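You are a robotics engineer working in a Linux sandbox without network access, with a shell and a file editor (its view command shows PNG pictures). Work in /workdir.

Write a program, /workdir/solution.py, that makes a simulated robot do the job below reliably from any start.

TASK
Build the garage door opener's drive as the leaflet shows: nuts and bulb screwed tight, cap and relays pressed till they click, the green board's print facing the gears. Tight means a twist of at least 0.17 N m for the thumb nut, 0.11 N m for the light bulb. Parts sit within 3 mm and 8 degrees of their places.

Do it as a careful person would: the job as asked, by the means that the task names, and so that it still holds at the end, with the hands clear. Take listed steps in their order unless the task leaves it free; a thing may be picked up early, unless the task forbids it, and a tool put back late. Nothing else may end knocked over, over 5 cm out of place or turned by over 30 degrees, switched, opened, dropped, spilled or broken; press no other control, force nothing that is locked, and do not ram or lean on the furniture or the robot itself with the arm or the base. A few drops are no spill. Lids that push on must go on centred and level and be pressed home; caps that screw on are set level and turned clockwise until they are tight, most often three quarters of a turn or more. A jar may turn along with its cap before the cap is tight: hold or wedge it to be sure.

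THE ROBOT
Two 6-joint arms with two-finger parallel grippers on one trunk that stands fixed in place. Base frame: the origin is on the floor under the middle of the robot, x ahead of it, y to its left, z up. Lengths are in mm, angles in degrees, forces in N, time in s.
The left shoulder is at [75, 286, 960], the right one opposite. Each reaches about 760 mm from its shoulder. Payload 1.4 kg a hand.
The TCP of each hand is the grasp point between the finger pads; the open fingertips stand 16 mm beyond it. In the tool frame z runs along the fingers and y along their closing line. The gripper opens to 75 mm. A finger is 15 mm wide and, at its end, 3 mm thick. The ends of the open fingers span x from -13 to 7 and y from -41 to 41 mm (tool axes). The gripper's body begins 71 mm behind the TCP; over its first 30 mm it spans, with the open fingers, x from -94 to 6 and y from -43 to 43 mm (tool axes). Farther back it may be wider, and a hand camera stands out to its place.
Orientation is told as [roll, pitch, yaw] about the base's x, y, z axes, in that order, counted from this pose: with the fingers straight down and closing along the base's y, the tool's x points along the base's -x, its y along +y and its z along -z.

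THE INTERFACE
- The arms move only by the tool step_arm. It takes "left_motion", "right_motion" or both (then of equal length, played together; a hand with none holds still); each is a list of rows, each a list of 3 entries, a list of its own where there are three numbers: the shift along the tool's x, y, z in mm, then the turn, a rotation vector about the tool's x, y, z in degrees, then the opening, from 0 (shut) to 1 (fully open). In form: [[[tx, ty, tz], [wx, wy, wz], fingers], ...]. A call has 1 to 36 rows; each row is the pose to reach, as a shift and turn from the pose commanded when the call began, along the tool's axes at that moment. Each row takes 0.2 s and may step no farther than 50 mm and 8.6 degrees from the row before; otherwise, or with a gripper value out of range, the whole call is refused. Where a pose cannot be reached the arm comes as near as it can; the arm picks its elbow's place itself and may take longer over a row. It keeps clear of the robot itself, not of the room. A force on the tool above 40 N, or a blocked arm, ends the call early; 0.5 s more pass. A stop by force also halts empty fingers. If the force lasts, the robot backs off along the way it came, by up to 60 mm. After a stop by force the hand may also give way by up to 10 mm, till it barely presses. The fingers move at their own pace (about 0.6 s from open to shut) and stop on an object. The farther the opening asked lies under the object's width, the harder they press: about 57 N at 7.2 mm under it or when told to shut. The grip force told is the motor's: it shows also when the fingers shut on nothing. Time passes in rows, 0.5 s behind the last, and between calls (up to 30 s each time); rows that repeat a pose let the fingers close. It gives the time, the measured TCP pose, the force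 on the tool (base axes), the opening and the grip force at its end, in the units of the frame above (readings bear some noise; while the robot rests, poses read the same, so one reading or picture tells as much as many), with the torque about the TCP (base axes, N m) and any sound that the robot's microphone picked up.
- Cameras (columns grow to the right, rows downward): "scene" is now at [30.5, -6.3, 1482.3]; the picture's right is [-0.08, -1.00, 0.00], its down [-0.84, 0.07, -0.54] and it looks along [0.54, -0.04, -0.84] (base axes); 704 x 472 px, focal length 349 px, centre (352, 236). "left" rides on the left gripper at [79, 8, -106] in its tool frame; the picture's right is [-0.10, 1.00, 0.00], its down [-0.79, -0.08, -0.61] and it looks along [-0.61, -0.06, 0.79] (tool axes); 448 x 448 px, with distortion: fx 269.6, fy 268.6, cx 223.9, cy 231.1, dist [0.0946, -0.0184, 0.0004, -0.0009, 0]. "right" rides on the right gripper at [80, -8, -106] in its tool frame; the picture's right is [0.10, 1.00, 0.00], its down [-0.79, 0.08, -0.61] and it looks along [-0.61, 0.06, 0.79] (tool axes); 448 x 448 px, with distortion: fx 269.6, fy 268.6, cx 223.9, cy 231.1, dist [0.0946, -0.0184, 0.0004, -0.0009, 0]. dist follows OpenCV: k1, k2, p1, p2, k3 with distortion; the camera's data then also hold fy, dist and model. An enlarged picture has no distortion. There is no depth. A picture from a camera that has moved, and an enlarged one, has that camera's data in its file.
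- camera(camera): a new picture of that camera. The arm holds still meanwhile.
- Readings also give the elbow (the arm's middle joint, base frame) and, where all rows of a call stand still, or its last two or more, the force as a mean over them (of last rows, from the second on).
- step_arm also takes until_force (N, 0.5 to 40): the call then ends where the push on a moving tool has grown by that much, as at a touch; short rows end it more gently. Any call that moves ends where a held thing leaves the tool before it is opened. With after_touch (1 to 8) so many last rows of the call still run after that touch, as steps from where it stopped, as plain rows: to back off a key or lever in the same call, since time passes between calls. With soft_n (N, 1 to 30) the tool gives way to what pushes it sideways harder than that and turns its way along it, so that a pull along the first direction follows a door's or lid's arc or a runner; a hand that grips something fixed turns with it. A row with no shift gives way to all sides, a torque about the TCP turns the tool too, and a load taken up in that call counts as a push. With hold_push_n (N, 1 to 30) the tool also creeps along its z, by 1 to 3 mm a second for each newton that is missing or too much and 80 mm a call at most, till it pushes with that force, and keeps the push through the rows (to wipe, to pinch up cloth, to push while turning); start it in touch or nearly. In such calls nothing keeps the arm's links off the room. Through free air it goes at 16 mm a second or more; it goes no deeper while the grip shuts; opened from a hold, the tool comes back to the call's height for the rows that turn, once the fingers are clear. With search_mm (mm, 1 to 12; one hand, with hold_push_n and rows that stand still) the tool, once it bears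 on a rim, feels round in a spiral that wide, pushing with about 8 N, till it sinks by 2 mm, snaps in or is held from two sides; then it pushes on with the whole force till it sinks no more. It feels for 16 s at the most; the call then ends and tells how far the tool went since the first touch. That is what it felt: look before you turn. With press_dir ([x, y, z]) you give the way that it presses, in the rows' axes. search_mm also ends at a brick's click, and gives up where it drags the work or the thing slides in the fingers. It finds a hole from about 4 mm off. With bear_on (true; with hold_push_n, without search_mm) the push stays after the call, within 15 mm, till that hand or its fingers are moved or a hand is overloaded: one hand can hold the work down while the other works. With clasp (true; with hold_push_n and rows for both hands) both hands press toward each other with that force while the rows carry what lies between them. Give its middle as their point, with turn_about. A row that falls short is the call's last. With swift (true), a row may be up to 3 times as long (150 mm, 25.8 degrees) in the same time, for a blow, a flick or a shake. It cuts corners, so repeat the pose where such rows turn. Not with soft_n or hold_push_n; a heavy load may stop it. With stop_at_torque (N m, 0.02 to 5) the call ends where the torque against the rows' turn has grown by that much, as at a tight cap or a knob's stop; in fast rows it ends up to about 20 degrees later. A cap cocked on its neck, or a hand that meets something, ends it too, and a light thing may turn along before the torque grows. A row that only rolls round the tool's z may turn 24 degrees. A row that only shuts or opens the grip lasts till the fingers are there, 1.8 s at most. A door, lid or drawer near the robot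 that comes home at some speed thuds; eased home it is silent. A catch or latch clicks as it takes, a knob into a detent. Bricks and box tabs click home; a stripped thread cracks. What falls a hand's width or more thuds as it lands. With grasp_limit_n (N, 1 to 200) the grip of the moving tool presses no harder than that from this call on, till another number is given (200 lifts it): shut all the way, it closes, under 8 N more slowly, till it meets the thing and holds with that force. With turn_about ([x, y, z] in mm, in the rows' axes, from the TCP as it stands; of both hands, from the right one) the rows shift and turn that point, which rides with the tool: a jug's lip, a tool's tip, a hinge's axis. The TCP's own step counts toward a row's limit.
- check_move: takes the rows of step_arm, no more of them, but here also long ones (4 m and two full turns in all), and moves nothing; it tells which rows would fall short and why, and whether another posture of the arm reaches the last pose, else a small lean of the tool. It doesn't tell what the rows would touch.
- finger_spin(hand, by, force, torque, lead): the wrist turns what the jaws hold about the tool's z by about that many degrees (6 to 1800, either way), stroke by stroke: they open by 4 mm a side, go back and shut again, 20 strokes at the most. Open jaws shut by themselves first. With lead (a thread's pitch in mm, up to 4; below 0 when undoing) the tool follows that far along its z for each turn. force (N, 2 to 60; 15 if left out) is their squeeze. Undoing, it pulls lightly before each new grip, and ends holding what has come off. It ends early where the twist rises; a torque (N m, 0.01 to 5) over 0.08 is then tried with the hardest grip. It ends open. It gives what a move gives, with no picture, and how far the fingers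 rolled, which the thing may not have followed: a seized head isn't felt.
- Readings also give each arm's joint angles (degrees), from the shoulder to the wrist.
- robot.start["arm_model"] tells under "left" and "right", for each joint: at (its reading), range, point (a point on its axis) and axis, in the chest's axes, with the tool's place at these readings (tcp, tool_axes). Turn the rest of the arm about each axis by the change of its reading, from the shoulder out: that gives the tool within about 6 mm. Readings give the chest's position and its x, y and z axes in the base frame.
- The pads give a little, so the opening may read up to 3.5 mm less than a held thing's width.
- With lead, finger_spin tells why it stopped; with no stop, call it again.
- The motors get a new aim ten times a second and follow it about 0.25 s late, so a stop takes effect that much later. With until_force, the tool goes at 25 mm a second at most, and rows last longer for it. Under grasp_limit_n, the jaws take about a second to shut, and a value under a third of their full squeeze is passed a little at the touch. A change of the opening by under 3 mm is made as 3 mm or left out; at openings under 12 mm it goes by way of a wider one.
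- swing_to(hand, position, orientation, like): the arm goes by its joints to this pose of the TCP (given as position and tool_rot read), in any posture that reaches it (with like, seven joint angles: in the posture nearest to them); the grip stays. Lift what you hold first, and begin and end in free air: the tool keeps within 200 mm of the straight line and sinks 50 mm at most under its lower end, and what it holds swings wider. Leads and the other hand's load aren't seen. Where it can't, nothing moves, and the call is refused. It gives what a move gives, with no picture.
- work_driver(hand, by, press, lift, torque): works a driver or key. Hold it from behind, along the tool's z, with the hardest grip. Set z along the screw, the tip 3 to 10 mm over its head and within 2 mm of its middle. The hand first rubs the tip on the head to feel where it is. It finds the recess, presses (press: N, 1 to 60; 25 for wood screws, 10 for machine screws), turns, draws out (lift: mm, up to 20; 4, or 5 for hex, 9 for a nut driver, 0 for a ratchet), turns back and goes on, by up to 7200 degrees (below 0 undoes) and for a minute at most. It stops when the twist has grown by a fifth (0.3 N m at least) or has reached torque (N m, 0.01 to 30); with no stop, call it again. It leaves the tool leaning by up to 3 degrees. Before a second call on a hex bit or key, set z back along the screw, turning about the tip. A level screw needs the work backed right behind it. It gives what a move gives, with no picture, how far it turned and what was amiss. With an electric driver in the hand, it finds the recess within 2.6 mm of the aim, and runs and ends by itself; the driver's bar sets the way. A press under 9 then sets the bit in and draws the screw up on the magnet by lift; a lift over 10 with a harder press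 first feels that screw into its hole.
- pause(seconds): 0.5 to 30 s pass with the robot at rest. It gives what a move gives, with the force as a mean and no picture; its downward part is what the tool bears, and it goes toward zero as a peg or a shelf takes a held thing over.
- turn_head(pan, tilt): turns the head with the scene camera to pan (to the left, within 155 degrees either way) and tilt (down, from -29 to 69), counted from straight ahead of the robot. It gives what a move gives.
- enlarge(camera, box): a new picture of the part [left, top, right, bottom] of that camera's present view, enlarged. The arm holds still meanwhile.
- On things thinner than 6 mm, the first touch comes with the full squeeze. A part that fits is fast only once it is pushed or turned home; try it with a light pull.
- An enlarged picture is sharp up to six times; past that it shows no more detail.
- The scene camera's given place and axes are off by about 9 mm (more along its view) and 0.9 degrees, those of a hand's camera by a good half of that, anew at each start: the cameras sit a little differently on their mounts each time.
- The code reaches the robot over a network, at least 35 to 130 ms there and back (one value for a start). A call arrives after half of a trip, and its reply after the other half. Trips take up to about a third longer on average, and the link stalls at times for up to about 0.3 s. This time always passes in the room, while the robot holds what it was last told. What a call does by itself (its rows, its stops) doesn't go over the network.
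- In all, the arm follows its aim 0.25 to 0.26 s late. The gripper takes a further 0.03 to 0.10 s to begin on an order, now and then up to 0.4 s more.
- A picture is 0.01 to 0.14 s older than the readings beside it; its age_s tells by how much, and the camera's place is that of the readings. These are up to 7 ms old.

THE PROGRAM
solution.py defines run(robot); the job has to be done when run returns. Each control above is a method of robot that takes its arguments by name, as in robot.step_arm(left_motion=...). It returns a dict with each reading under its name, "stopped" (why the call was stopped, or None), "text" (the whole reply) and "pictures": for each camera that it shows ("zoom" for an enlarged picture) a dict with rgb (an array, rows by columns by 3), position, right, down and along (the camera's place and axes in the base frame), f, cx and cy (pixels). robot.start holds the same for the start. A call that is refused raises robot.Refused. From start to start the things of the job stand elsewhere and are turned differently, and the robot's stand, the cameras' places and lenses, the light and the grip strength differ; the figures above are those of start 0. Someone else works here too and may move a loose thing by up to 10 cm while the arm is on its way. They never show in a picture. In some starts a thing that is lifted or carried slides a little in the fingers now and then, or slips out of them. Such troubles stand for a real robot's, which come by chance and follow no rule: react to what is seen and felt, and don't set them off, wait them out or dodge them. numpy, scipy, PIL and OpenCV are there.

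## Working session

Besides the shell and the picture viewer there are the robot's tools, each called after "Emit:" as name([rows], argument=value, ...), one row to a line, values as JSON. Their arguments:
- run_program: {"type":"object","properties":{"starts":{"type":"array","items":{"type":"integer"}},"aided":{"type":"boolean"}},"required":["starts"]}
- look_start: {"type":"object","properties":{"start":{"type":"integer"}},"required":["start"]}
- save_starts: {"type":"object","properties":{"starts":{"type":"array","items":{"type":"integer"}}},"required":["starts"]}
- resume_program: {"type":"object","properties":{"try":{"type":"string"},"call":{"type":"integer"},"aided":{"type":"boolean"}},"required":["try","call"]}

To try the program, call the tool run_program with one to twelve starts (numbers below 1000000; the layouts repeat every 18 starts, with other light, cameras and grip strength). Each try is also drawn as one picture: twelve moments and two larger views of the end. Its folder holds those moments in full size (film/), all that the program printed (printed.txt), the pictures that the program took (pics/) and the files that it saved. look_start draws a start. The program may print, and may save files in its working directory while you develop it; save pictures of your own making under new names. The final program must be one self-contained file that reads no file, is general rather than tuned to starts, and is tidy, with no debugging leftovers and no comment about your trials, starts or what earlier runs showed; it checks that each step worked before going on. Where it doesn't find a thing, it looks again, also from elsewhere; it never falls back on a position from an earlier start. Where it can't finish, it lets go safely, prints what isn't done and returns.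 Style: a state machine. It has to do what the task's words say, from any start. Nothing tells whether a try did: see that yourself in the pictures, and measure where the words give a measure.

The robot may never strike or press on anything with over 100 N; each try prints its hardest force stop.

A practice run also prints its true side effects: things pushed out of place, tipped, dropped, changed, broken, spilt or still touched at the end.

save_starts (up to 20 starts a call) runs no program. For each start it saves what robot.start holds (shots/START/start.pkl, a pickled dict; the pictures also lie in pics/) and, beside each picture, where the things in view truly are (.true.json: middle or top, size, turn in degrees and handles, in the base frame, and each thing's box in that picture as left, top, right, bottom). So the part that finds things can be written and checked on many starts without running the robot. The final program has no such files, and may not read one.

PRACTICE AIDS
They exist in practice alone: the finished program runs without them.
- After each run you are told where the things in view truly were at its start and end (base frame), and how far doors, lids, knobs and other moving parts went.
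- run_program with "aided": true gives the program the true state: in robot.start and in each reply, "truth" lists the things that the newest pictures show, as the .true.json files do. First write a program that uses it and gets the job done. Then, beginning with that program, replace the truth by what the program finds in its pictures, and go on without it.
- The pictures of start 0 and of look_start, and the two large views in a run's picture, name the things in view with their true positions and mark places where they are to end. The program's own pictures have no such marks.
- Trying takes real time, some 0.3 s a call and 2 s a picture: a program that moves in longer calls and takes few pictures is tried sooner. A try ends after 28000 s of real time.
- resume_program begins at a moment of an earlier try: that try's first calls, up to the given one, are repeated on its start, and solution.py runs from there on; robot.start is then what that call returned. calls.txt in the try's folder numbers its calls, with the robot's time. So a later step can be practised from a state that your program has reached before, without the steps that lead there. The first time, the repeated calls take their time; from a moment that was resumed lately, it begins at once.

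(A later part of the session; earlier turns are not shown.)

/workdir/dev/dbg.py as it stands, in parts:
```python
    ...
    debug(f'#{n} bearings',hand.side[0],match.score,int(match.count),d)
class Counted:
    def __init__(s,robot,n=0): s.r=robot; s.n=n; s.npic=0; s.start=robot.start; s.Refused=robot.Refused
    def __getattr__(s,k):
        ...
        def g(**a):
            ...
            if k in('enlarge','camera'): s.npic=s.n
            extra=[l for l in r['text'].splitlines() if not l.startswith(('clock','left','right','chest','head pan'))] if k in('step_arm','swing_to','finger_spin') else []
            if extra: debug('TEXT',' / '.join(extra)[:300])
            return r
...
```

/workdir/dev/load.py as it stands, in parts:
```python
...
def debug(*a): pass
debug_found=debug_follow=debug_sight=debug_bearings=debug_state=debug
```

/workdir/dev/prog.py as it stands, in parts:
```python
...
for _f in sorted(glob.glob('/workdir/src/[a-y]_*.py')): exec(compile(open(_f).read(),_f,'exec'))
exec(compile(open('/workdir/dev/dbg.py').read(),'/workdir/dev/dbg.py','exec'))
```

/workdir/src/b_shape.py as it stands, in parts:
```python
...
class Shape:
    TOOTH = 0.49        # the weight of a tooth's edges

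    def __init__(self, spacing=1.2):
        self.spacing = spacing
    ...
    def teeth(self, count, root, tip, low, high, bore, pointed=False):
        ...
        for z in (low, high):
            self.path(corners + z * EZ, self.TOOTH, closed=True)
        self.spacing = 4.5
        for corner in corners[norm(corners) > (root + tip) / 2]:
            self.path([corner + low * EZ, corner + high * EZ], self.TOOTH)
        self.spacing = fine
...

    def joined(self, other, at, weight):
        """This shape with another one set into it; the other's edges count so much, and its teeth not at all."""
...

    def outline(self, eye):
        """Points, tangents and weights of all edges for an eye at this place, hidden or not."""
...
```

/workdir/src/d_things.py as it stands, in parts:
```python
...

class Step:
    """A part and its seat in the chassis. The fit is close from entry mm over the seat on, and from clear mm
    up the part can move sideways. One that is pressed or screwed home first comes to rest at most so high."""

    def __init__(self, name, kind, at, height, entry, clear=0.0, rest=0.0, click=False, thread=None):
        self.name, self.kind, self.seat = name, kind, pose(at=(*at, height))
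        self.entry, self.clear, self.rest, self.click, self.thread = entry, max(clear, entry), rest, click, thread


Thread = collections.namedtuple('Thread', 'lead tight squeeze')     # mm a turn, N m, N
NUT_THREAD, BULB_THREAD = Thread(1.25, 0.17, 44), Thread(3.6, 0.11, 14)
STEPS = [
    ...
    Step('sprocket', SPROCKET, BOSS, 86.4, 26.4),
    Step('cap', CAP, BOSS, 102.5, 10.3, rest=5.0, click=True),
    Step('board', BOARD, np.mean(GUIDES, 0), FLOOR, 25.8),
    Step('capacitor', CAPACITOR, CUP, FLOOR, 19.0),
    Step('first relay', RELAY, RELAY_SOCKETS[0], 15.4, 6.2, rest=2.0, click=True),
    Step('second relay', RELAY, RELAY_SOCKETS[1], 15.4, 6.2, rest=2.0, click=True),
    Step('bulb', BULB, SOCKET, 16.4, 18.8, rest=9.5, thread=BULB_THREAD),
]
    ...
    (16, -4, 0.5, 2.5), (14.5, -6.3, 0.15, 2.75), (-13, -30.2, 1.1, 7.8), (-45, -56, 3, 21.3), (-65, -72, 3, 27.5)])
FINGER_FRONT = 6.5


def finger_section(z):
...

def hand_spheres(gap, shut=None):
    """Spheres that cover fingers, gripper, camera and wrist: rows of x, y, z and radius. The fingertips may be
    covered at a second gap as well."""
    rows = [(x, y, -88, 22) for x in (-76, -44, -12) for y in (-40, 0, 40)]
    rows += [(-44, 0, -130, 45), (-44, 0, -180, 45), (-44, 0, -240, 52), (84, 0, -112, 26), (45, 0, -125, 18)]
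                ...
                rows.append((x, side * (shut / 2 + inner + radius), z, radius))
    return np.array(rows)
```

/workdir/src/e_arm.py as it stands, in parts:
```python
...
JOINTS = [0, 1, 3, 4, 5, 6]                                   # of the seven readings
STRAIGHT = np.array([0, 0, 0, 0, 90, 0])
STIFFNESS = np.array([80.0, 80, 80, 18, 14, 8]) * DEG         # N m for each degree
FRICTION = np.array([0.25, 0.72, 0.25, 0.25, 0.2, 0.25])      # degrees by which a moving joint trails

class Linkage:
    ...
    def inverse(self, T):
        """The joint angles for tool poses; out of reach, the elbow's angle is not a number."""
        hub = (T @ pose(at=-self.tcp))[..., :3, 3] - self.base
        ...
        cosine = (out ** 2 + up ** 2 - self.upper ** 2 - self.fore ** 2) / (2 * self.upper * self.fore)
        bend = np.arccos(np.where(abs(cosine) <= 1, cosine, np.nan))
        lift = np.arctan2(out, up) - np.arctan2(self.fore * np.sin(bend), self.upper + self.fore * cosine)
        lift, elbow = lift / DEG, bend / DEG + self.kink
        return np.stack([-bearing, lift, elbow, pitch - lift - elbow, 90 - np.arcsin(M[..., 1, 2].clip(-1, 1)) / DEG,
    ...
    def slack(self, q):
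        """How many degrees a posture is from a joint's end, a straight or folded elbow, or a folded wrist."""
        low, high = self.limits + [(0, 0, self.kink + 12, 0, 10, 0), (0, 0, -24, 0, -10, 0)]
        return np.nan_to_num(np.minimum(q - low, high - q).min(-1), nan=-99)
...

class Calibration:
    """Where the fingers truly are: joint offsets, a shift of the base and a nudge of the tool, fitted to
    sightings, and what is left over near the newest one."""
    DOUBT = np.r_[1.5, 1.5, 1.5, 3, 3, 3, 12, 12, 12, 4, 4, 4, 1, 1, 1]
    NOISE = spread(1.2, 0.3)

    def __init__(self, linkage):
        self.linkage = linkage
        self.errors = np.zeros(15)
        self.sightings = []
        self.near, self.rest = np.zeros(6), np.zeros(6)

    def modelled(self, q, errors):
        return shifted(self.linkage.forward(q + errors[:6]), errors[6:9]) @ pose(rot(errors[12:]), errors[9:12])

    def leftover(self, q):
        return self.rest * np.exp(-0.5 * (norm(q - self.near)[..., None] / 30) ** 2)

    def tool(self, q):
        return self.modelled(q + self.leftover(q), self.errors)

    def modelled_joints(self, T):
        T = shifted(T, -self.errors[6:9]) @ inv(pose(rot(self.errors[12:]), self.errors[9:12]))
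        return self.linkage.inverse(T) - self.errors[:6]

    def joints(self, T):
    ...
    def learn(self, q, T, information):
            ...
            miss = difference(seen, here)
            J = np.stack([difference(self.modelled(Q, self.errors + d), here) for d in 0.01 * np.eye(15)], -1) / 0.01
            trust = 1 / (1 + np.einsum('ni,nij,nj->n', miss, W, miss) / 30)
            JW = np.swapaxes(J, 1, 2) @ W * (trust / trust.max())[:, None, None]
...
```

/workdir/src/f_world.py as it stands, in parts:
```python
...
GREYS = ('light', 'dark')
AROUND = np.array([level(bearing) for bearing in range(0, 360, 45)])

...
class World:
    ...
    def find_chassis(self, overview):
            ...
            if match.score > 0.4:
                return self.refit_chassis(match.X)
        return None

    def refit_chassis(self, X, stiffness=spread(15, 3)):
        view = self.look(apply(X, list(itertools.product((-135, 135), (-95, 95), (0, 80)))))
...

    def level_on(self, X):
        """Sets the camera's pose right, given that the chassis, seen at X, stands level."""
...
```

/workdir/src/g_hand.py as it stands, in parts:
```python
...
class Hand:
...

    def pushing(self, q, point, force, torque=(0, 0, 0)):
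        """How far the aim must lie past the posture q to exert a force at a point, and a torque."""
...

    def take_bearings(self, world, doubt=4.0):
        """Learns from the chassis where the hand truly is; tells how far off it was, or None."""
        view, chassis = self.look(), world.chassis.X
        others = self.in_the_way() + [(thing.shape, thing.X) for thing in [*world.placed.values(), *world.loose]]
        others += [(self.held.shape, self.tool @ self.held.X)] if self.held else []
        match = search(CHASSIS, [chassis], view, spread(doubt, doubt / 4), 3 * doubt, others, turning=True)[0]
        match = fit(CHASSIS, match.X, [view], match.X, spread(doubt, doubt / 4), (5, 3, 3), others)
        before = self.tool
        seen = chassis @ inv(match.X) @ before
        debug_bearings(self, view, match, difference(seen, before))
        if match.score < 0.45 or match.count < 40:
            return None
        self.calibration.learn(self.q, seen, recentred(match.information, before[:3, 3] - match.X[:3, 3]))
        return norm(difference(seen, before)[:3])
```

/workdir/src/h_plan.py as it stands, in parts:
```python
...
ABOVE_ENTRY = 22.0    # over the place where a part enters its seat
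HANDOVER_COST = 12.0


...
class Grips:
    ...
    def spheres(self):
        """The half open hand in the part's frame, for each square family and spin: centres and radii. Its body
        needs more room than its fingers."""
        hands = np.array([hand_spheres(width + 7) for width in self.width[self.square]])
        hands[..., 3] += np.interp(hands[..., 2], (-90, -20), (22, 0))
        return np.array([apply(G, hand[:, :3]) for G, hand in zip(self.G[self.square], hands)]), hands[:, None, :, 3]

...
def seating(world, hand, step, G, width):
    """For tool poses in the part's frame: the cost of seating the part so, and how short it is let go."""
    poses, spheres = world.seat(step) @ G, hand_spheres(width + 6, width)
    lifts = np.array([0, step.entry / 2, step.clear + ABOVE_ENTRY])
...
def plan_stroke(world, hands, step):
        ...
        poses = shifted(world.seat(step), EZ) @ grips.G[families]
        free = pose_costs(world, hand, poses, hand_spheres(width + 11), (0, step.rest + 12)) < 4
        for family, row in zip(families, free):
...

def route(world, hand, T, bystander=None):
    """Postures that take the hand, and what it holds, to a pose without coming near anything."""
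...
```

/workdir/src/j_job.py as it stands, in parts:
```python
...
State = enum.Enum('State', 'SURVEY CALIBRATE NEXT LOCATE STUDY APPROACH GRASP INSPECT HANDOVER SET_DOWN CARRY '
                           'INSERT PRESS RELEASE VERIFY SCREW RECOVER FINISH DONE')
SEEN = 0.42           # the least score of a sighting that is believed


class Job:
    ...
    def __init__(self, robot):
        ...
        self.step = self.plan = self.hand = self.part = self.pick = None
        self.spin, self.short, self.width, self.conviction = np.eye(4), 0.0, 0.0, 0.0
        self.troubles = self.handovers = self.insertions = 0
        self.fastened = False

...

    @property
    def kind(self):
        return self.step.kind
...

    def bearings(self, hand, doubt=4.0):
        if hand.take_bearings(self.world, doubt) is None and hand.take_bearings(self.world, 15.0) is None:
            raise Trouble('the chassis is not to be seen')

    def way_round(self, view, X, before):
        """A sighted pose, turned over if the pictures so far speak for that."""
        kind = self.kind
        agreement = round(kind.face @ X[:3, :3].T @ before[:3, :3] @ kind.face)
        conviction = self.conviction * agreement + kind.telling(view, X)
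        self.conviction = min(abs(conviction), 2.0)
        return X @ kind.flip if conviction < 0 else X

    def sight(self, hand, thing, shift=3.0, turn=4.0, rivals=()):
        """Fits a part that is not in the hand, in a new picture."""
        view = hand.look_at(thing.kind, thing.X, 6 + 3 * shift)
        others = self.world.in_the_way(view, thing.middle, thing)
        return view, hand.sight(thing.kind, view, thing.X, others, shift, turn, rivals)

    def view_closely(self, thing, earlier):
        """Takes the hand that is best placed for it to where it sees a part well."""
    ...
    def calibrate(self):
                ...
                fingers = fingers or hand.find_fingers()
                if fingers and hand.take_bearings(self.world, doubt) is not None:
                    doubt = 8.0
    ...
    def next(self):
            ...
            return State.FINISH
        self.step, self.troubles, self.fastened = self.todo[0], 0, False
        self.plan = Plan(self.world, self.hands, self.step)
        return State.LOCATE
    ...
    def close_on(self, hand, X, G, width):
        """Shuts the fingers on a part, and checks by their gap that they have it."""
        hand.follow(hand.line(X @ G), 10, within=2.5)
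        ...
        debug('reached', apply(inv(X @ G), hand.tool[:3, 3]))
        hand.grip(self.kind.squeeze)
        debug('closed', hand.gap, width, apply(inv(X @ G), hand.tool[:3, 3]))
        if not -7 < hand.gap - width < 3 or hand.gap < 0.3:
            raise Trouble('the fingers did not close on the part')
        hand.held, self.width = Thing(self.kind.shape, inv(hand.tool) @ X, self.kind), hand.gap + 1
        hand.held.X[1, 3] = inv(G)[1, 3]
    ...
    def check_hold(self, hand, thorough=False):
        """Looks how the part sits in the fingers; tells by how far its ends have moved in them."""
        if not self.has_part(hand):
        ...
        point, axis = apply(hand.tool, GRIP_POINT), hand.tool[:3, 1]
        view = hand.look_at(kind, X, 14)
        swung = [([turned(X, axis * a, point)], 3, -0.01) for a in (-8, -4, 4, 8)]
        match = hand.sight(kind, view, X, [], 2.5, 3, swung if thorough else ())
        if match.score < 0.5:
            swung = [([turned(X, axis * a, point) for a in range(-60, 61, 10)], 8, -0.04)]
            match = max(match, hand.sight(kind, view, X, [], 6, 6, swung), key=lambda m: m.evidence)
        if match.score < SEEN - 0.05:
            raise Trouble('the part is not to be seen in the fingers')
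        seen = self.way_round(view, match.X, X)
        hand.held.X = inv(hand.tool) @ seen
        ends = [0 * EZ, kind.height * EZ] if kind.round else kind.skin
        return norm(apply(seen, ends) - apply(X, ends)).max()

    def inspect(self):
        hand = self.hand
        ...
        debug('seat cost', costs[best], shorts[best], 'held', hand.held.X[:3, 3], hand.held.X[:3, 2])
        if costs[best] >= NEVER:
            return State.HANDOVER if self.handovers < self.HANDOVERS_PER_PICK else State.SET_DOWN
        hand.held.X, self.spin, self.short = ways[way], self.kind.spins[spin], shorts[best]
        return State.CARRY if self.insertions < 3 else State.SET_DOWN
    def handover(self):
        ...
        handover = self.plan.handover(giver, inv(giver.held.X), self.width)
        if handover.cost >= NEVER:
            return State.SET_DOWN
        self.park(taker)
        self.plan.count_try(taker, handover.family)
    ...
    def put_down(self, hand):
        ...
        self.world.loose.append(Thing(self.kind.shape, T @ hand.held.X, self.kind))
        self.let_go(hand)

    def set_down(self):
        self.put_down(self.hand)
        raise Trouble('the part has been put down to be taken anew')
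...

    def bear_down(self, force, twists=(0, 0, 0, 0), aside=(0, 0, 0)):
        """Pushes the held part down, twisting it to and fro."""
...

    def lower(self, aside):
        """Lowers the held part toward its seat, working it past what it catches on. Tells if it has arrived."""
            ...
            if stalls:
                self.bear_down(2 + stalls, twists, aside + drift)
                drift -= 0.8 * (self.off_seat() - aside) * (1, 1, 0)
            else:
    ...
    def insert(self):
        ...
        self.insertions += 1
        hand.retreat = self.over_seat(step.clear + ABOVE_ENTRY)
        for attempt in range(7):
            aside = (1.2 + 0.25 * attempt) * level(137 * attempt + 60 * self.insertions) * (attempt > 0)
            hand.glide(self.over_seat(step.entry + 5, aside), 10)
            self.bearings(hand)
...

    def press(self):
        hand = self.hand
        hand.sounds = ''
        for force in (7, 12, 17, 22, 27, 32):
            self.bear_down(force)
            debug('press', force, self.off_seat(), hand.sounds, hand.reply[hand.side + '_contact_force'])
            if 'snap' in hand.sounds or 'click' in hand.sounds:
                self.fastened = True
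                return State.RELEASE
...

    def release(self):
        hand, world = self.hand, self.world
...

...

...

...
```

```bash
cd /workdir; grep -h "heard" runs/014_start*/log.txt | grep -o "heard[^/]*" | sort | uniq -c; python - <<'E'
import re,glob,collections,numpy as np
B=[];S=collections.defaultdict(list)
for f in sorted(glob.glob('runs/014_start*/log.txt')):
    for l in open(f):
        m=re.match(r'([A-Z_]+) (.*) t=',l)
        if m: st,nm=m[1],m[2]
        m=re.match(r'   #\d+ bearings . (\S+) (\d+) \[(.*)\]',l)
        if m and st!='CALIBRATE': d=np.array(m[3].split(),float); B.append((int(m[2]),float(m[1]),np.linalg.norm(d[:3]),nm))
        m=re.match(r'   #\d+ sight . (\S+) (\d+)',l)
        if m and st in('VERIFY',): S[nm].append((int(m[2]),float(m[1])))
for lo,hi in((0,40),(40,60),(60,80),(80,100),(100,130),(130,170),(170,250),(250,2000)):
    b=[x for x in B if lo<=x[0]<hi]; ok=[x for x in b if x[1]>=.45]
    print(lo,hi,len(b),len(ok),np.percentile([x[2] for x in ok] or [0],(50,90,100)).round(1),collections.Counter(x[3][-6:] for x in b).most_common(3))
for k,v in S.items(): v=np.array(v); print(k,np.percentile(v[:,0],(0,10,50)).round(),np.percentile(v[:,1],(0,10,50)).round(2))
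E
```

```text
     15 heard: snap
      8 heard: snap 
      1 heard: snap [-0.5, -0.6, 17.0]
      1 heard: snap [-0.8, -1.0, 7.2]
      1 heard: snap [-0.8, 0.9, 18.1]
      1 heard: snap [-1.0, 0.0, 12.1]
      1 heard: snap [-1.7, 0.0, 19.5]
      1 heard: snap [-1.8, 2.0, 16.0]
      1 heard: snap [-1.9, -0.6, 11.2]
      1 heard: snap [-2.1, 1.4, 18.8]
      1 heard: snap [-2.2, -1.4, 11.9]
      1 heard: snap [-2.4, 2.1, 21.6]
      1 heard: snap [-2.5, -1.7, 4.2]
      1 heard: snap [-2.7, 1.5, 19.1]
      1 heard: snap [-3.0, -1.9, 10.8]
      1 heard: snap [-3.0, 3.3, 16.0]
      1 heard: snap [-3.5, 2.4, 22.3]
      1 heard: snap [-3.7, -3.6, 12.2]
      1 heard: snap [-4.4, 3.1, 19.3]
      1 heard: snap [0.0, -1.4, 17.7]
      1 heard: snap [0.0, 0.8, 19.3]
      1 heard: snap [0.2, -0.1, 19.3]
      1 heard: snap [0.6, 0.0, 16.6]
      1 heard: snap [1.1, -0.9, 17.5]
      1 heard: snap [1.7, 1.0, 11.7]
0 40 19 18 [ 3.9  9.8 12.8] [('bulb', 19)]
40 60 25 24 [ 2.5  6.9 19.3] [('bulb', 19), ('board', 5), ('mb nut', 1)]
60 80 24 22 [2.  5.1 8.8] [('board', 13), ('bulb', 6), ('mb nut', 5)]
80 100 23 20 [1.9 3.3 8.5] [('mb nut', 9), ('board', 7), ('bulb', 7)]
100 130 23 23 [ 1.7  5.8 19.6] [('mb nut', 14), ('bulb', 6), ('board', 2)]
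130 170 43 43 [1.4 3.1 4. ] [('mb nut', 26), (' relay', 6), ('bulb', 5)]
170 250 45 43 [ 1.8  3.9 10.8] [('bulb', 14), ('mb nut', 12), ('ushing', 6)]
250 2000 492 492 [ 1.3  2.8 13.6] [('mb nut', 112), ('ushing', 58), (' relay', 55)]
lower bushing [110. 116. 140.] [0.7  0.74 0.84]
shaft [171. 173. 193.] [0.75 0.78 0.83]
limit gear [159. 162. 168.] [0.6  0.64 0.69]
drive gear [272. 287. 294.] [0.48 0.49 0.55]
first spacer [121. 121. 122.] [0.81 0.82 0.86]
second spacer [ 32.  42. 120.] [0.83 0.84 0.88]
plate [248. 254. 262.] [0.86 0.87 0.9 ]
upper bushing [ 72. 143. 150.] [0.25 0.77 0.86]
first thumb nut [ 96.  98. 117.] [0.55 0.6  0.65]
second thumb nut [100. 102. 116.] [0.57 0.57 0.62]
sprocket [131. 132. 143.] [0.57 0.58 0.64]
cap [113. 137. 146.] [0.41 0.7  0.83]
board [ 20.  33. 160.] [0.04 0.15 0.62]
capacitor [157. 158. 159.] [0.61 0.62 0.68]
first relay [143. 144. 164.] [0.55 0.6  0.7 ]
second relay [144. 147. 164.] [0.63 0.68 0.74]
bulb [ 78.  95. 123.] [0.48 0.57 0.7 ]
```

```bash
cd /workdir/dev; cp -r ../src /workdir/dev/src_014; python - <<'E'
from sub import *
# shape: drop the composite model
between('b_shape.py','    def joined(','    def outline(','')
sub('b_shape.py',"    TOOTH = 0.49        # the weight of a tooth's edges\n\n","")
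sub('b_shape.py',"self.path(corners + z * EZ, self.TOOTH, closed=True)","self.path(corners + z * EZ, 0.5, closed=True)")
sub('b_shape.py',"corner + high * EZ], self.TOOTH)","corner + high * EZ], 0.5)")

# arm
sub('e_arm.py','''"""The joint angles for tool poses; out of reach, the elbow's angle is not a number."""''',
 '''"""The joint angles for tool poses. The elbow stays a little bent; far out of reach it is not a number."""''')
sub('e_arm.py','''        bend = np.arccos(np.where(abs(cosine) <= 1, cosine, np.nan))
        lift = np.arctan2(out, up) - np.arctan2(self.fore * np.sin(bend), self.upper + self.fore * cosine)
''','''        bend = np.arccos(np.where(abs(cosine) < 1.1, np.clip(cosine, -1, np.cos(LEAST_BEND * DEG)), np.nan))
        lift = np.arctan2(out, up) - np.arctan2(self.fore * np.sin(bend), self.upper + self.fore * np.cos(bend))
''')
sub('e_arm.py',"self.kink + 12, 0, 10, 0)","self.kink + LEAST_BEND + 2, 0, 10, 0)")
sub('e_arm.py',"STRAIGHT = np.array([0, 0, 0, 0, 90, 0])\n","STRAIGHT = np.array([0, 0, 0, 0, 90, 0])\nLEAST_BEND = 17.0                                             # with a straighter elbow, friction reads as a great force\n")
between('e_arm.py','class Calibration:','    def leftover(','''class Calibration:
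    """Where the fingers truly are: joint offsets, a nudge of the base and one of the tool, fitted to sightings,
    and what is left over near the newest one."""
    DOUBT = np.r_[1.5, 1.5, 1.5, 3, 3, 3, 12, 12, 12, 1, 1, 4, 4, 4, 1, 1, 1]
    NOISE = spread(1.2, 0.3)
    PIVOT = np.array([500.0, 0, 800])

    def __init__(self, linkage):
        self.linkage = linkage
        self.errors = np.zeros(len(self.DOUBT))
        self.sightings = []
        self.near, self.rest = np.zeros(6), np.zeros(6)

    def nudges(self, errors):
        return turned(pose(at=errors[6:9]), np.r_[errors[9:11], 0], self.PIVOT), pose(rot(errors[14:]), errors[11:14])

    def modelled(self, q, errors):
        base, tool = self.nudges(errors)
        return base @ self.linkage.forward(q + errors[:6]) @ tool

''')
sub('e_arm.py','''        T = shifted(T, -self.errors[6:9]) @ inv(pose(rot(self.errors[12:]), self.errors[9:12]))
        return self.linkage.inverse(T) - self.errors[:6]
''','''        base, tool = self.nudges(self.errors)
        return self.linkage.inverse(inv(base) @ T @ inv(tool)) - self.errors[:6]
''')
sub('e_arm.py',"            J = np.stack([difference(self.modelled(Q, self.errors + d), here) for d in 0.01 * np.eye(15)], -1) / 0.01\n",
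"            trials = self.errors + 0.01 * np.eye(len(self.errors))\n            J = np.stack([difference(self.modelled(Q, trial), here) for trial in trials], -1) / 0.01\n")

# route
between('h_plan.py','def route(',None,'''def route(world, hand, T, bystander):
    """Postures that take the hand, and what it holds, up, across and down to a pose, clear of everything."""
    spheres = np.r_[hand.spheres(), load_spheres(hand.held.kind, hand.held.X)] if hand.held else hand.spheres()
    theirs = bystander.spheres()

    def room(path):
        poses = hand.calibration.tool(path)
        points = apply(poses, spheres[:, :3]).reshape(-1, 3)
        gaps = (scipy.spatial.distance.cdist(points, apply(bystander.tool, theirs[:, :3])) - theirs[:, 3]).min(1)
        return min(world.clearance(poses, spheres, enough=ROOMY).min(), (gaps - np.tile(spheres[:, 3], len(poses))).min(), ROOMY)

    def climbs(end):
        """Ways up from one end, leaning out where the arm is short. One is roomy if it is no tighter than that end."""
        inward, foot = unit((hand.linkage.base - end[:3, 3]) * (1, 1, 0)), hand.joints(end[None])
        yield 0, ROOMY, foot
        for rise in (20, 45, 90, 150):
            top = shifted(end, np.clip(world.table + 120 + rise - end[2, 3], rise / 5, rise) * EZ)
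            tops = np.array([nudged(top, k * np.r_[7 * inward, 2.5 * cross(EZ, inward)]) for k in range(18)])
            path = hand.line(tops[np.argmax(hand.linkage.slack(hand.joints(tops)) > 0)], end)
            if hand.linkage.slack(path[-1]) > 0 and np.isfinite(path).all():
                yield rise, ROOMY if room(path) > room(foot) - 2 else room(path), np.r_[foot, path]

    if not np.isfinite(hand.joints(T)).all():
        raise Trouble(f'the {hand.side} arm cannot reach that far')
    best, best_room = None, 4.0
    for up, down in sorted(itertools.product(climbs(hand.tool), climbs(T)), key=lambda ways: ways[0][0] + ways[1][0]):
        if min(up[1], down[1]) > best_room:
            across = np.linspace(up[2][-1], down[2][-1], 60)
            least = min(up[1], down[1], room(across))
            if least > best_room:
                best, best_room = np.r_[up[2], across, down[2][::-1]], least
    if best is None:
        raise Trouble(f'the {hand.side} hand finds no free way')
    return best
''')
sub('h_plan.py',"HANDOVER_COST = 12.0\n","ROOMY = 20.0          # the clearance wanted on the way\nHANDOVER_COST = 12.0\n")
sub('h_plan.py',"hand_spheres(width + 11), (0, step.rest + 12)) < 4","hand_spheres(width + 11), (0, step.rest + ABOVE_ENTRY)) < 4")
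E
grep -n "def load_state" -A12 dbg.py | head -20; ls ../runs/014_start30/st | sort -n | tr '\n' ' '; sed -n 775,800p ../runs/014_start30/calls.txt | cut -c1-150
```

```text
52:def load_state(robot,path):
53-    class U(pickle.Unpickler):
54-        def persistent_load(s,p):
55-            if p=='robot': return robot
56-            if p=='plan': return None
57-            if p=='chassis': return CHASSIS
58-            return {'k':lambda i:KINDS[i],'s':lambda i:STEPS[i],'h':lambda i:KINDS[i].shape}[p[0]](p[1])
59-    d,state=U(open(path,'rb')).load(); job=Job.__new__(Job); job.__dict__.update(d); robot.n=int(os.path.basename(path)[:-4])
60-    if job.step: job.plan=Plan(job.world,job.hands,job.step)
61-    return job,State[state]
62-def debug_found(kind,found):
63-    m=max([f[0] for f in found],default=0)
64-    if m<.85 or getattr(_job[0],'step',None): debug('found',kind.name,np.array([f[0] for f in found]+[0]),*([max(found,key=lambda f:f[0])[1][:3,3]] if found else []))
47.pkl 63.pkl 64.pkl 83.pkl 101.pkl 102.pkl 118.pkl 150.pkl 151.pkl 163.pkl 181.pkl 182.pkl 201.pkl 219.pkl 220.pkl 223.pkl 224.pkl 259.pkl 260.pkl 281.pkl 299.pkl 300.pkl 319.pkl 337.pkl 338.pkl 351.pkl 368.pkl 369.pkl 401.pkl 419.pkl 420.pkl 434.pkl 553.pkl 570.pkl 571.pkl 585.pkl 694.pkl 711.pkl 712.pkl 727.pkl 744.pkl 745.pkl 762.pkl 781.pkl 782.pkl 870.pkl 871.pkl 890.pkl 908.pkl 909.pkl 925.pkl 942.pkl 943.pkl 963.pkl 981.pkl 982.pkl 1000.pkl 1018.pkl 1019.pkl 1035.pkl 1133.pkl 775 1268.6 s enlarge
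776 1269.4 s step_arm
777 1271.4 s step_arm
778 1272.1 s step_arm
779 1273.6 s step_arm
780 1274.8 s step_arm
781 1276.9 s step_arm
782 1277.0 s enlarge
783 1280.3 s step_arm
784 1280.4 s enlarge
785 1280.5 s enlarge
786 1282.2 s step_arm
787 1282.2 s enlarge
788 1283.1 s step_arm
789 1283.8 s step_arm
790 1284.6 s step_arm
791 1286.4 s step_arm
792 1288.1 s step_arm
793 1290.7 s step_arm
794 1293.2 s step_arm
795 1295.8 s step_arm
796 1297.0 s step_arm
797 1298.5 s step_arm
798 1299.9 s step_arm
799 1300.0 s enlarge
800 1300.1 s enlarge
```

```bash
cd /workdir/dev; python - <<'E'
from sub import *
# things
between('d_things.py','class Step:','Thread = ','''class Step:
    """A part and its seat in the chassis. The fit is close from entry mm over the seat on, and from clear mm up
    the part can move sideways. One that is pressed (with click N at most) or screwed home first comes to rest so
    high. A hidden seat lies behind the gears for the camera of the hand that brings the part."""

    def __init__(self, name, kind, at, height, entry, clear=0.0, rest=0.0, click=0, thread=None, hidden=False):
        self.name, self.kind, self.seat, self.hidden = name, kind, pose(at=(*at, height)), hidden
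        self.entry, self.clear, self.rest, self.click, self.thread = entry, max(clear, entry), rest, click, thread


''')
sub('d_things.py',"rest=5.0, click=True","rest=4.0, click=17")
sub('d_things.py',"RELAY_SOCKETS[0], 15.4, 6.2, rest=2.0, click=True","RELAY_SOCKETS[0], 15.4, 6.2, rest=2.0, click=27")
sub('d_things.py',"RELAY_SOCKETS[1], 15.4, 6.2, rest=2.0, click=True","RELAY_SOCKETS[1], 15.4, 6.2, rest=2.0, click=27")
sub('d_things.py',"FLOOR, 25.8),","FLOOR, 25.8, hidden=True),")
sub('d_things.py',"thread=BULB_THREAD),","thread=BULB_THREAD, hidden=True),")
sub('d_things.py','''def hand_spheres(gap, shut=None):
    """Spheres that cover fingers, gripper, camera and wrist: rows of x, y, z and radius. The fingertips may be
    covered at a second gap as well."""
''','''def hand_solids(gap):
    """What hides things from other cameras."""
    return finger_solids(gap).box((0, -30, -140), (110, 30, -90), 0).tube((-44, 0, -290), 190, 48)


def hand_spheres(gap, shut=None, margin=0.0):
    """Spheres that cover fingers, gripper, camera and wrist: rows of x, y, z and radius. The fingertips may be
    covered at a second gap as well, and the body with a margin."""
''')
sub('d_things.py','''    return np.array(rows)
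''','''    rows = np.array(rows)
    rows[:, 3] += np.interp(rows[:, 2], (-90, -20), (margin, 0))
    return rows
''')
sub('d_things.py',"FINGER_FRONT = 6.5\n","FINGER_FRONT = 6.5\nFINGERTIP = np.array([4.0, 0.0, 16.0])\n")
# plan
sub('h_plan.py','''        hands = np.array([hand_spheres(width + 7) for width in self.width[self.square]])
        hands[..., 3] += np.interp(hands[..., 2], (-90, -20), (22, 0))
''','''        hands = np.array([hand_spheres(width + 7, margin=22) for width in self.width[self.square]])
''')
sub('h_plan.py','''for each square family and spin: centres and radii. Its body
        needs more room than its fingers."""''','''for each square family and spin: centres and radii."""''')
sub('h_plan.py',"hand_spheres(width + 6, width)","hand_spheres(width + 6, width, margin=5)")
sub('h_plan.py',"def route(",'''def plan_push(world, hands, part):
    """The hand and the tool's pose that have the shut fingers' tips on top of a part."""
    R = aim(*np.array(list(itertools.product(range(-90, 91, 15), range(0, 41, 5)))).T)
    poses = pose(R, part.middle + part.kind.middle) @ pose(at=-FINGERTIP)
    costs = np.array([pose_costs(world, hand, poses, hand_spheres(0, margin=10), (0, ABOVE_ENTRY), part) for hand in hands])
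    costs += 20 * R[:, 2, 2]
    side, best = np.unravel_index(np.argmin(costs), costs.shape)
    if costs[side, best] > NEVER / 2:
        raise Trouble('no hand can press the part')
    return hands[side], poses[best]


def route(''')
# world
between('f_world.py','    def refit_chassis(','    def level_on(','''    def look_at_chassis(self, X):
        return self.look(apply(X, list(itertools.product((-135, 135), (-95, 95), (0, 80)))))

    def refit_chassis(self, X, view, stiffness=ALONG_BENCH, others=()):
        others = [*others, *((thing.shape, thing.X) for thing in self.placed.values())]
        match = search(CHASSIS, [X], view, stiffness, 12, others)[0]
        match = fit(CHASSIS, match.X, [view], match.X, stiffness, (5, 3, 3), others)
        debug('chassis', match.score, match.count, difference(match.X, X))
        return match.X if match.score > 0.5 else None

    def follow_chassis(self):
        """Makes sure of where the chassis stands, and moves what is built into it along."""
        X = self.refit_chassis(self.chassis.X, self.look_at_chassis(self.chassis.X))
        if X is None:
            X = self.find_chassis(self.look_over(*self.BENCH))
            X = X if X is None else self.refit_chassis(levelled(X, self.table), self.look_at_chassis(X))
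        if X is None:
            raise Trouble('the chassis is not to be seen')
        move = levelled(X, self.table) @ inv(self.chassis.X)
        if self.moved(X) > 1.5:
            for thing in (self.chassis, *self.placed.values()):
                thing.X = move @ thing.X

    def moved(self, X):
        """How far the chassis, if it is seen at X, has moved."""
        return norm(difference(levelled(X, self.table), self.chassis.X) * (1, 1, 1, 2, 2, 2))

''')
sub('f_world.py',"return self.refit_chassis(match.X)","return self.refit_chassis(match.X, self.look_at_chassis(match.X), spread(15, 3))")
sub('f_world.py',"AROUND = np","ALONG_BENCH = spread((15, 15, 0.02), (0.005, 0.005, 3))\nAROUND = np")
# hand
between('g_hand.py','    def pushing(','    @property\n    def twist','''    def pushing(self, q, point, force):
        """How far the aim must lie past the posture q to push down with a force at a point."""
        J = self.linkage.jacobian(q)
        torque = cross(point - self.calibration.tool(q)[:3, 3], -force * EZ) / 1000
        return (-force * J[2] / 1000 / DEG + J[3:].T @ torque) / STIFFNESS

    def bear_down(self, poses, point, force):
        """Goes through these poses at the height where the tool is, while it pushes down at a point."""
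        path = self.joints(shifted(poses, (self.tool[2, 3] - poses[0, 2, 3]) * EZ))
        if not np.isfinite(path).all():
            path = np.tile(self.q, (len(poses), 1))
        lead = np.clip(4 * np.diff(np.r_[path[:1], path], axis=0), -FRICTION, FRICTION)
        aims = path + lead + self.sag + self.pushing(self.q, point, force)
        self.play([(self.aim + aims[0]) / 2, *aims])

    def hears_click(self, T, most):
        """Pushes down from about this pose, ever harder, till something clicks, slips, or that force is reached."""
        for force in range(7, most + 1, 5):
            if 'snap' in self.sounds or 'click' in self.sounds or norm((self.tool - T)[:2, 3]) > 5:
                break
            self.bear_down(np.array([T] * 4), apply(T, GRIP_POINT), force)
            debug('press', force, (self.tool - T)[:3, 3], self.sounds, self.reply[self.side + '_contact_force'])
        return 'snap' in self.sounds or 'click' in self.sounds

    # The fingers

    def set_gap(self, gap, **options):
        self.opening = float(np.clip(gap / FULLY_OPEN, 0, 1))
        self.note(self.robot.step_arm(**{self.side + '_motion': [[[0, 0, 0], [0, 0, 0], self.opening]]}, **options))

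    def grip(self, squeeze, width):
        """Shuts the fingers, and checks by their gap that they hold something of this width."""
        self.set_gap(0, **({} if squeeze == self.squeeze else dict(grasp_limit_n=squeeze)))
        self.squeeze = squeeze
        if self.gap > width + 1:
            self.note(self.robot.pause(seconds=1))
        if not max(width - 7, 0.3) < self.gap < width + 3:
            raise Trouble('the fingers did not close on the part')

''')
between('g_hand.py','    def take_bearings(',None,'''    def take_bearings(self, world, doubt=4.0):
        """Learns from the chassis where the hand truly is. Tells whether enough of it was to be seen."""
        view, chassis = self.look(), world.chassis.X
        others = self.in_the_way() + [(thing.shape, thing.X) for thing in [*world.placed.values(), *world.loose]]
        others += [(self.held.shape, self.tool @ self.held.X)] if self.held else []
        for doubt in (doubt, max(15.0, 1.5 * doubt)):
            match = search(CHASSIS, [chassis], view, spread(doubt, doubt / 4), 3 * doubt, others, turning=True)[0]
            match = fit(CHASSIS, match.X, [view], match.X, spread(doubt, doubt / 4), (5, 3, 3), others)
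            debug_bearings(self, view, match, difference(chassis @ inv(match.X) @ self.tool, self.tool))
            if match.count < 90:
                break
            if match.score > 0.45:
                self.set_right(chassis @ inv(match.X), match)
                return True
        return False

    def set_right(self, move, match):
        """Takes in that the tool is truly where this move takes it, as far as that match can tell."""
        self.calibration.learn(self.q, move @ self.tool, recentred(match.information, self.tool[:3, 3] - match.X[:3, 3]))
''')
E
python - <<'E'
import sys; sys.path.insert(0,'/workdir/dev')
from sub import *
f='j_job.py'
sub(f,"'INSERT PRESS RELEASE VERIFY SCREW RECOVER","'INSERT PRESS RELEASE VERIFY PUSH SCREW RECOVER")
sub(f,"that is believed\n","that is believed\nIDLE_TWIST = 0.09     # N m that the joints' friction adds to a twist\n")
sub(f,"self.spin, self.short, self.width, self.conviction = np.eye(4), 0.0, 0.0, 0.0\n","self.spin, self.short, self.width, self.conviction, self.turned = np.eye(4), 0.0, 0.0, 0.0, 0.0\n")
between(f,'    def bearings(','    def way_round(','''    def bearings(self, hand, doubt=4.0):
        """Sets the hand that brings a part right by the chassis: by its own camera, and by the head's if need be."""
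        if hand.take_bearings(self.world, doubt) and not self.step.hidden:
            return
        world, kind = self.world, self.kind
        view, X = world.look_at_chassis(world.chassis.X), hand.tool @ hand.held.X
        others = [(hand_solids(hand.gap), hand.tool)]
        chassis = world.refit_chassis(world.chassis.X, view, others=others + [(kind.shape, X)])
        if chassis is None or world.moved(chassis) > 5:
            world.follow_chassis()
            raise Trouble('the chassis is not where it was')
        view.T = world.chassis.X @ inv(chassis) @ view.T
        others += world.in_the_way(view, apply(X, kind.middle))
        match = search(kind.shape, [X], view, spread(2.5, 1), 7 * view.scale(X[:3, 3]), others, reaches=(7, 5, 3, 3))[0]
        debug_watch(hand, kind, view, match, X, others)
        if match.score > SEEN + 0.08 and match.count > 40:
            hand.set_right(match.X @ inv(X), match)

''')
sub(f,"if fingers and hand.take_bearings(self.world, doubt) is not None:","if fingers and hand.take_bearings(self.world, doubt):")
sub(f,"self.step, self.troubles, self.fastened = self.todo[0], 0, False\n","self.step, self.part, self.troubles, self.turned, self.fastened = self.todo[0], None, 0, 0.0, False\n")
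sub(f,'''        hand.grip(self.kind.squeeze)
        debug('closed', hand.gap, width, apply(inv(X @ G), hand.tool[:3, 3]))
        if not -7 < hand.gap - width < 3 or hand.gap < 0.3:
            raise Trouble('the fingers did not close on the part')
''','''        hand.grip(self.kind.squeeze, width)
        debug('closed', hand.gap, width, apply(inv(X @ G), hand.tool[:3, 3]))
''')
sub(f,'"""Shuts the fingers on a part, and checks by their gap that they have it."""','"""Takes hold of the part at X."""')
sub(f,"        self.handovers = self.insertions = 0\n        hand.back_off()","        self.handovers, self.insertions, self.turned, self.fastened = 0, 0, 0.0, False\n        hand.back_off()")
between(f,"        view = hand.look_at(kind, X, 14)","        seen = self.way_round",'''        view = hand.look_at(kind, X, 14)
        others = self.world.in_the_way(view, apply(X, kind.middle))
        free, shown = (len(seen_edges(kind.shape, X, view, hand.in_the_way() + more)[0]) for more in ([], others))
        if shown < 0.7 * free:
            debug('hidden', shown, free)
            return 0.0
        swung = [([turned(X, axis * a, point)], 3, -0.01) for a in (-8, -4, 4, 8)]
        match = hand.sight(kind, view, X, others, 2.5, 3, swung if thorough else ())
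        if match.score < 0.5:
            swung = [([turned(X, axis * a, point) for a in range(-60, 61, 10)], 8, -0.04)]
            match = max(match, hand.sight(kind, view, X, others, 6, 6, swung), key=lambda m: m.evidence)
        if match.score < SEEN - 0.05:
            raise Trouble('the part is not to be seen in the fingers')
''')
sub(f,'"""Looks how the part sits in the fingers; tells by how far its ends have moved in them."""','"""Looks how the part sits in the fingers, if the view is free; tells by how far its ends have moved in them."""')
sub(f,'''        if costs[best] >= NEVER:
            return State.HANDOVER if self.handovers < self.HANDOVERS_PER_PICK else State.SET_DOWN
''','''        if costs[best] > 2 * HANDOVER_COST and self.handovers < self.HANDOVERS_PER_PICK:
            if self.plan.handover(hand, inv(hand.held.X), self.width).cost + HANDOVER_COST < min(costs[best], NEVER):
                return State.HANDOVER
        if costs[best] >= NEVER:
            return State.SET_DOWN
''')
sub(f,'''        if handover.cost >= NEVER:
            return State.SET_DOWN
''','')
between(f,"    def bear_down(","    def lower(","")
sub(f,'''                self.bear_down(2 + stalls, twists, aside + drift)
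''','''                poses = np.array([self.over_seat(0, aside + drift, twist) for twist in twists])
                hand.bear_down(poses, self.world.seat(step)[:3, 3], 2 + stalls)
''')
sub(f,"        hand.retreat = self.over_seat(step.clear + ABOVE_ENTRY)\n","        hand.retreat, hand.sounds = self.over_seat(step.clear + ABOVE_ENTRY), ''\n")
sub(f,"* (attempt > 0)\n","* (attempt + self.insertions > 1)\n")
between(f,"    def press(","    def release(",'''    def press(self):
        """Presses the held part home. A relay that does not click stays in its socket, to be pushed from above."""
        self.fastened = self.hand.hears_click(self.over_seat(0), self.step.click)
        if not self.fastened and self.kind is not RELAY:
            raise Trouble('the part does not click')
        return State.RELEASE

''')
sub(f,"        self.let_go(hand)\n        return State.VERIFY\n","        self.let_go(hand)\n        self.fastened &= 'pop' not in hand.sounds\n        return State.VERIFY\n")
between(f,"    def verify(","    # Trouble and the end",'''    def verify(self):
        """Looks whether the part sits where it should, from other sides too if the first view leaves doubt."""
        hand, part, views, misplaced = self.hand, self.part, [], None
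        hand.set_gap(max(hand.gap, 55))
        while len(views) < 3:
            hand = self.view_closely(part, views) if views else hand
            oriented = hand.take_bearings(self.world, 6.0 if views else 4.0)
            view, match = self.sight(hand, part, 4, 0.5 if self.kind is BULB else 3)
            views.append(view)
            if not oriented or match.score < SEEN or match.count < 60:
                continue
            X = self.way_round(view, self.on_axis(view, match.X), part.X)
            debug('verify', match.score, apply(inv(self.world.chassis.X), X[:3, 3]) - self.step.seat[:3, 3], np.array(self.misplaced(X)))
            if self.near_seat(X, 3.5 if self.turned else 2.6):
                part.X, self.hand = shifted(self.world.seat(self.step) @ self.spin, self.misplaced(X)[1] * EZ), hand
                return self.fasten()
            if match.score > SEEN + 0.15:
                misplaced = X
        if self.turned > 400:
            return self.setback('the part is not to be seen on its thread', self.fasten())
        if misplaced is None:
            self.world.loose.remove(part)
            raise Trouble('the part is not to be seen in its place')
        part.X = misplaced
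        return self.setback('the part does not sit in its place', State.APPROACH)

    def fasten(self):
        """What comes next for a part that sits in its place."""
        step = self.step
        if step.thread and (not self.fastened or self.misplaced(self.part.X)[1] > 1 + 0.7 * step.thread.lead):
            if self.fastened or self.turned > 720 * (1 + step.rest / step.thread.lead):
                self.fastened = False
                return self.setback('the part has not screwed home', State.SCREW)
            return State.SCREW
        if step.click and not self.fastened:
            return State.PUSH
        self.world.loose.remove(self.part)
        self.part.X = self.world.seat(step) @ self.spin
        self.world.placed[step] = self.part
        self.todo.remove(step)
        return State.NEXT

    def come_over(self, hand, T):
        """Brings an empty hand over a pose in the chassis."""
        self.hand = hand
        self.park(self.plan.other(hand))
        self.travel(hand, shifted(T, ABOVE_ENTRY * EZ))
        hand.retreat, hand.sounds = hand.tool, ''
        hand.take_bearings(self.world, 6.0)

    def push(self):
        """Presses the part home with the tips of the shut fingers."""
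        hand, T = plan_push(self.world, self.hands, self.part)
        self.come_over(hand, T)
        hand.set_gap(0)
        hand.glide(shifted(T, 5 * EZ), 10)
        hand.follow(hand.line(T), 5, within=3)
        self.fastened = hand.hears_click(T, self.step.click + 5)
        hand.back_off()
        return State.VERIFY if self.fastened else self.setback('the part does not click', State.APPROACH)

    def stroke(self, hand, poses, squeeze, push):
        """Grips the part, turns it through these poses and comes back open. Tells the greatest twist that it felt."""
        path, twists = hand.joints(poses), []
        if not np.isfinite(path).all():
            raise Trouble(f'the {hand.side} arm cannot reach that far')
        hand.grip(squeeze, self.width)
        aims = hand.trail(hand.paced(path, 42))
        for batch in np.array_split(aims + [hand.pushing(q, self.part.middle, push) for q in aims], 3):
            hand.play(batch)
            twists.append(hand.twist)
        hand.relax()
        hand.set_gap(self.width + 10)
        hand.follow(path[::-1], 44)
        debug('stroke', squeeze, np.array(twists), hand.q - path[0])
        return max(twists) - IDLE_TWIST

    def screw(self):
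        """Turns the part on by some strokes, or till two of them find it tight. The squeeze lets the fingers slip
        well before the thread is harmed."""
        thread, stroke = self.step.thread, plan_stroke(self.world, self.hands, self.step)
        hand, self.width, sweep = stroke.hand, stroke.width, np.ptp(stroke.angles)
        poses = self.world.seat(self.step) @ self.kind.spin(stroke.angles) @ stroke.G
        heights = np.maximum(self.misplaced(self.part.X)[1] - np.arange(10) * thread.lead * sweep / 360, 0)
        debug('screwing', hand.side, stroke.angles[[0, -1]], angle(stroke.G[:3, 2], -EZ), heights[0])
        hand.set_gap(self.width + 10)
        self.come_over(hand, shifted(poses[0], heights[0] * EZ))
        hand.glide(shifted(poses[0], heights[0] * EZ), 10)
        hand.take_bearings(self.world)
        hand.settle(shifted(poses[0], heights[0] * EZ))
        squeeze, tight = thread.squeeze, 0
        for height in heights:
            twist = self.stroke(hand, shifted(poses, height * EZ), squeeze, min(2 + 1.5 * self.troubles, 6))
            self.part.X[2, 3] = self.world.seat(self.step)[2, 3] + height
            self.turned += sweep
            tight += twist > 1.3 * thread.tight
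            if tight == 2:
                self.fastened = True
                break
            if 0.5 * thread.tight < twist <= 1.3 * thread.tight:
                squeeze = min(1.15 * squeeze, 1.5 * thread.squeeze)
        hand.back_off()
        return State.VERIFY

''')
sub(f,'''        if holder is None:
            return State.LOCATE
''','''        if holder is None:
            return State.VERIFY if self.part in self.world.loose and self.near_seat(self.part.X, 2.6) else State.LOCATE
''')
s=open('/workdir/dev/dbg.py').read()
s=s.replace("class Counted:",'''def debug_watch(hand,kind,view,match,X,others):
    n=snap(f'watch {match.score:.2f}',view,overlay(view,kind.shape,match.X,others),dict(kind=kind.name,X=match.X,X0=X,tool=hand.tool,gap=hand.gap))
    debug(f'#{n} watch',hand.side[0],match.score,int(match.count),difference(match.X,X))
class Counted:''')
s=s.replace("    if job.step: job.plan=","""    job.__dict__.setdefault('turned',0.0)
    for h in job.hands:
        e=h.calibration.errors
        if len(e)==15: h.calibration.errors=np.r_[e[:9],0,0,e[9:]]
    if job.step: job.plan=""")
s=s.replace("('step_arm','swing_to','finger_spin')","('step_arm','swing_to','finger_spin','pause')")
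s=s.replace("if extra: debug('TEXT',' / '.join(extra)[:300])","extra=[l for l in extra if not l.startswith('stops so far')]\n            if extra: debug('TEXT',' / '.join(extra)[:300])")
open('/workdir/dev/dbg.py','w').write(s)
s=open('/workdir/dev/load.py').read().replace('debug_found=','debug_watch=debug_found='); open('/workdir/dev/load.py','w').write(s)
E
cat > /tmp/t_route.py <<'E'
from ld import *
import builtins; print=builtins.print
import time
for run,call in (('014_start33',None),('014_start24',None)):
    calls=sorted(int(f[:-4]) for f in os.listdir(f'/workdir/runs/{run}/st'))
    for c in calls[::3]:
        j=state(run,c)
        if not j.hand or not j.step: continue
        h=j.hand; o=j.hands[j.hands[0] is h]
        goals=[h.home]+([j.over_seat(j.step.clear+ABOVE_ENTRY)] if h.held else [])
        out=[]
        for T in goals:
            t=time.process_time()
            try:
                p=route(j.world,h,T,o); P=h.calibration.tool(p); sp=np.r_[h.spheres(), load_spheres(h.held.kind, h.held.X)] if h.held else h.spheres()
                cl=j.world.clearance(P,sp,enough=30); out.append(f'ends {cl[0]:.0f},{cl[-1]:.0f} min {cl.min():.0f} top {P[:,2,3].max()-max(P[0,2,3],P[-1,2,3]):.0f} n{len(p)} {time.process_time()-t:.2f}s')
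            except Trouble as e: out.append(str(e))
        print(c,j.step.name,out)
E
export OMP_NUM_THREADS=1; cp /tmp/t_route.py t_route.py; python t_route.py
```

```text
95 lower bushing ['ends 1,202 min 1 top 3 n70 0.19s']
133 shaft ['ends 22,202 min 22 top 0 n62 0.07s']
166 limit gear ['ends 6,202 min 6 top 3 n70 0.11s']
201 drive gear ['ends 12,202 min 12 top 0 n70 0.10s']
236 first spacer ['ends 5,202 min 5 top 0 n70 0.11s']
274 second spacer ['ends 5,202 min 5 top 0 n70 0.13s']
313 plate ['ends 20,202 min 20 top 0 n62 0.06s']
369 upper bushing ['ends 111,196 min 109 top 0 n62 0.08s', 'ends 111,21 min 21 top 0 n62 0.08s']
428 upper bushing ['ends 25,202 min 25 top 0 n70 0.12s']
451 first thumb nut ['ends 17,196 min 17 top 0 n70 0.15s', 'ends 17,18 min 17 top 6 n78 0.14s']
604 first thumb nut ['ends 198,198 min 198 top 0 n62 0.07s']
639 second thumb nut ['ends 136,207 min 92 top 0 n62 0.07s', 'ends 136,21 min 21 top 0 n62 0.07s']
815 sprocket ['ends 36,198 min 26 top 0 n70 0.15s', 'ends 36,21 min 21 top 9 n78 0.18s']
847 cap ['ends 63,206 min 63 top 0 n62 0.08s', 'the right arm cannot reach that far']
883 board ['ends 25,191 min 25 top 0 n70 0.15s', 'the right arm cannot reach that far']
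923 capacitor ['ends 30,176 min 22 top 0 n62 0.08s', 'ends 30,20 min 19 top 73 n78 0.42s']
958 first relay ['ends 39,212 min 39 top 0 n62 0.08s', 'the right arm cannot reach that far']
989 first relay ['ends -1,202 min -1 top 0 n70 0.20s']
1028 second relay ['ends 143,192 min 122 top 0 n62 0.07s', 'ends 143,13 min 13 top 0 n70 0.10s']
1078 bulb ['ends 90,193 min 90 top 0 n62 0.06s', 'the left arm cannot reach that far']
1110 bulb ['ends 120,178 min 90 top 0 n62 0.08s', 'ends 120,17 min 17 top 0 n70 0.16s']
1135 bulb ['ends 35,210 min 35 top 0 n62 0.06s']
83 lower bushing ['ends 4,165 min 4 top 2 n70 0.16s']
115 shaft ['ends 23,165 min 22 top 0 n62 0.06s']
151 limit gear ['ends 20,191 min 20 top 3 n70 0.12s']
187 drive gear ['ends 21,191 min 21 top 0 n70 0.08s']
223 first spacer ['ends 22,191 min 22 top 0 n62 0.06s']
261 second spacer ['ends 3,191 min 3 top 0 n70 0.12s']
299 plate ['ends 19,191 min 19 top 0 n70 0.08s']
374 upper bushing ['ends 28,188 min 28 top 0 n62 0.08s', 'ends 28,21 min 21 top 0 n62 0.08s']
411 first thumb nut ['ends 30,191 min 30 top 0 n62 0.07s', 'the right arm cannot reach that far']
546 first thumb nut ['ends 29,191 min 29 top 4 n62 0.07s']
581 second thumb nut ['ends 26,202 min 26 top 4 n62 0.07s']
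643 sprocket ['ends 58,183 min 48 top 0 n62 0.09s', 'ends 58,21 min 21 top 4 n70 0.09s']
679 cap ['ends 42,189 min 42 top 0 n62 0.08s', 'ends 42,21 min 21 top 4 n70 0.12s']
715 board ['ends 34,170 min 34 top 0 n62 0.07s', 'ends 34,21 min 21 top 27 n70 0.16s']
723 board ['ends 81,170 min 51 top 0 n62 0.07s', 'ends 81,21 min 21 top 0 n70 0.10s']
784 board ['ends 202,202 min 202 top 0 n62 0.06s']
819 capacitor ['ends 95,159 min 65 top 0 n62 0.08s', 'ends 95,21 min 21 top 0 n62 0.10s']
868 first relay ['ends 117,177 min 86 top 0 n62 0.08s', 'ends 117,13 min 13 top 0 n70 0.19s']
910 second relay ['ends 35,191 min 33 top 0 n62 0.07s', 'the right hand finds no free way']
959 second relay ['ends 31,191 min 24 top 2 n70 0.12s']
1002 bulb ['ends 106,190 min 88 top 0 n62 0.07s', 'the right arm cannot reach that far']
1032 bulb ['ends 9,191 min 9 top 0 n70 0.08s']
```

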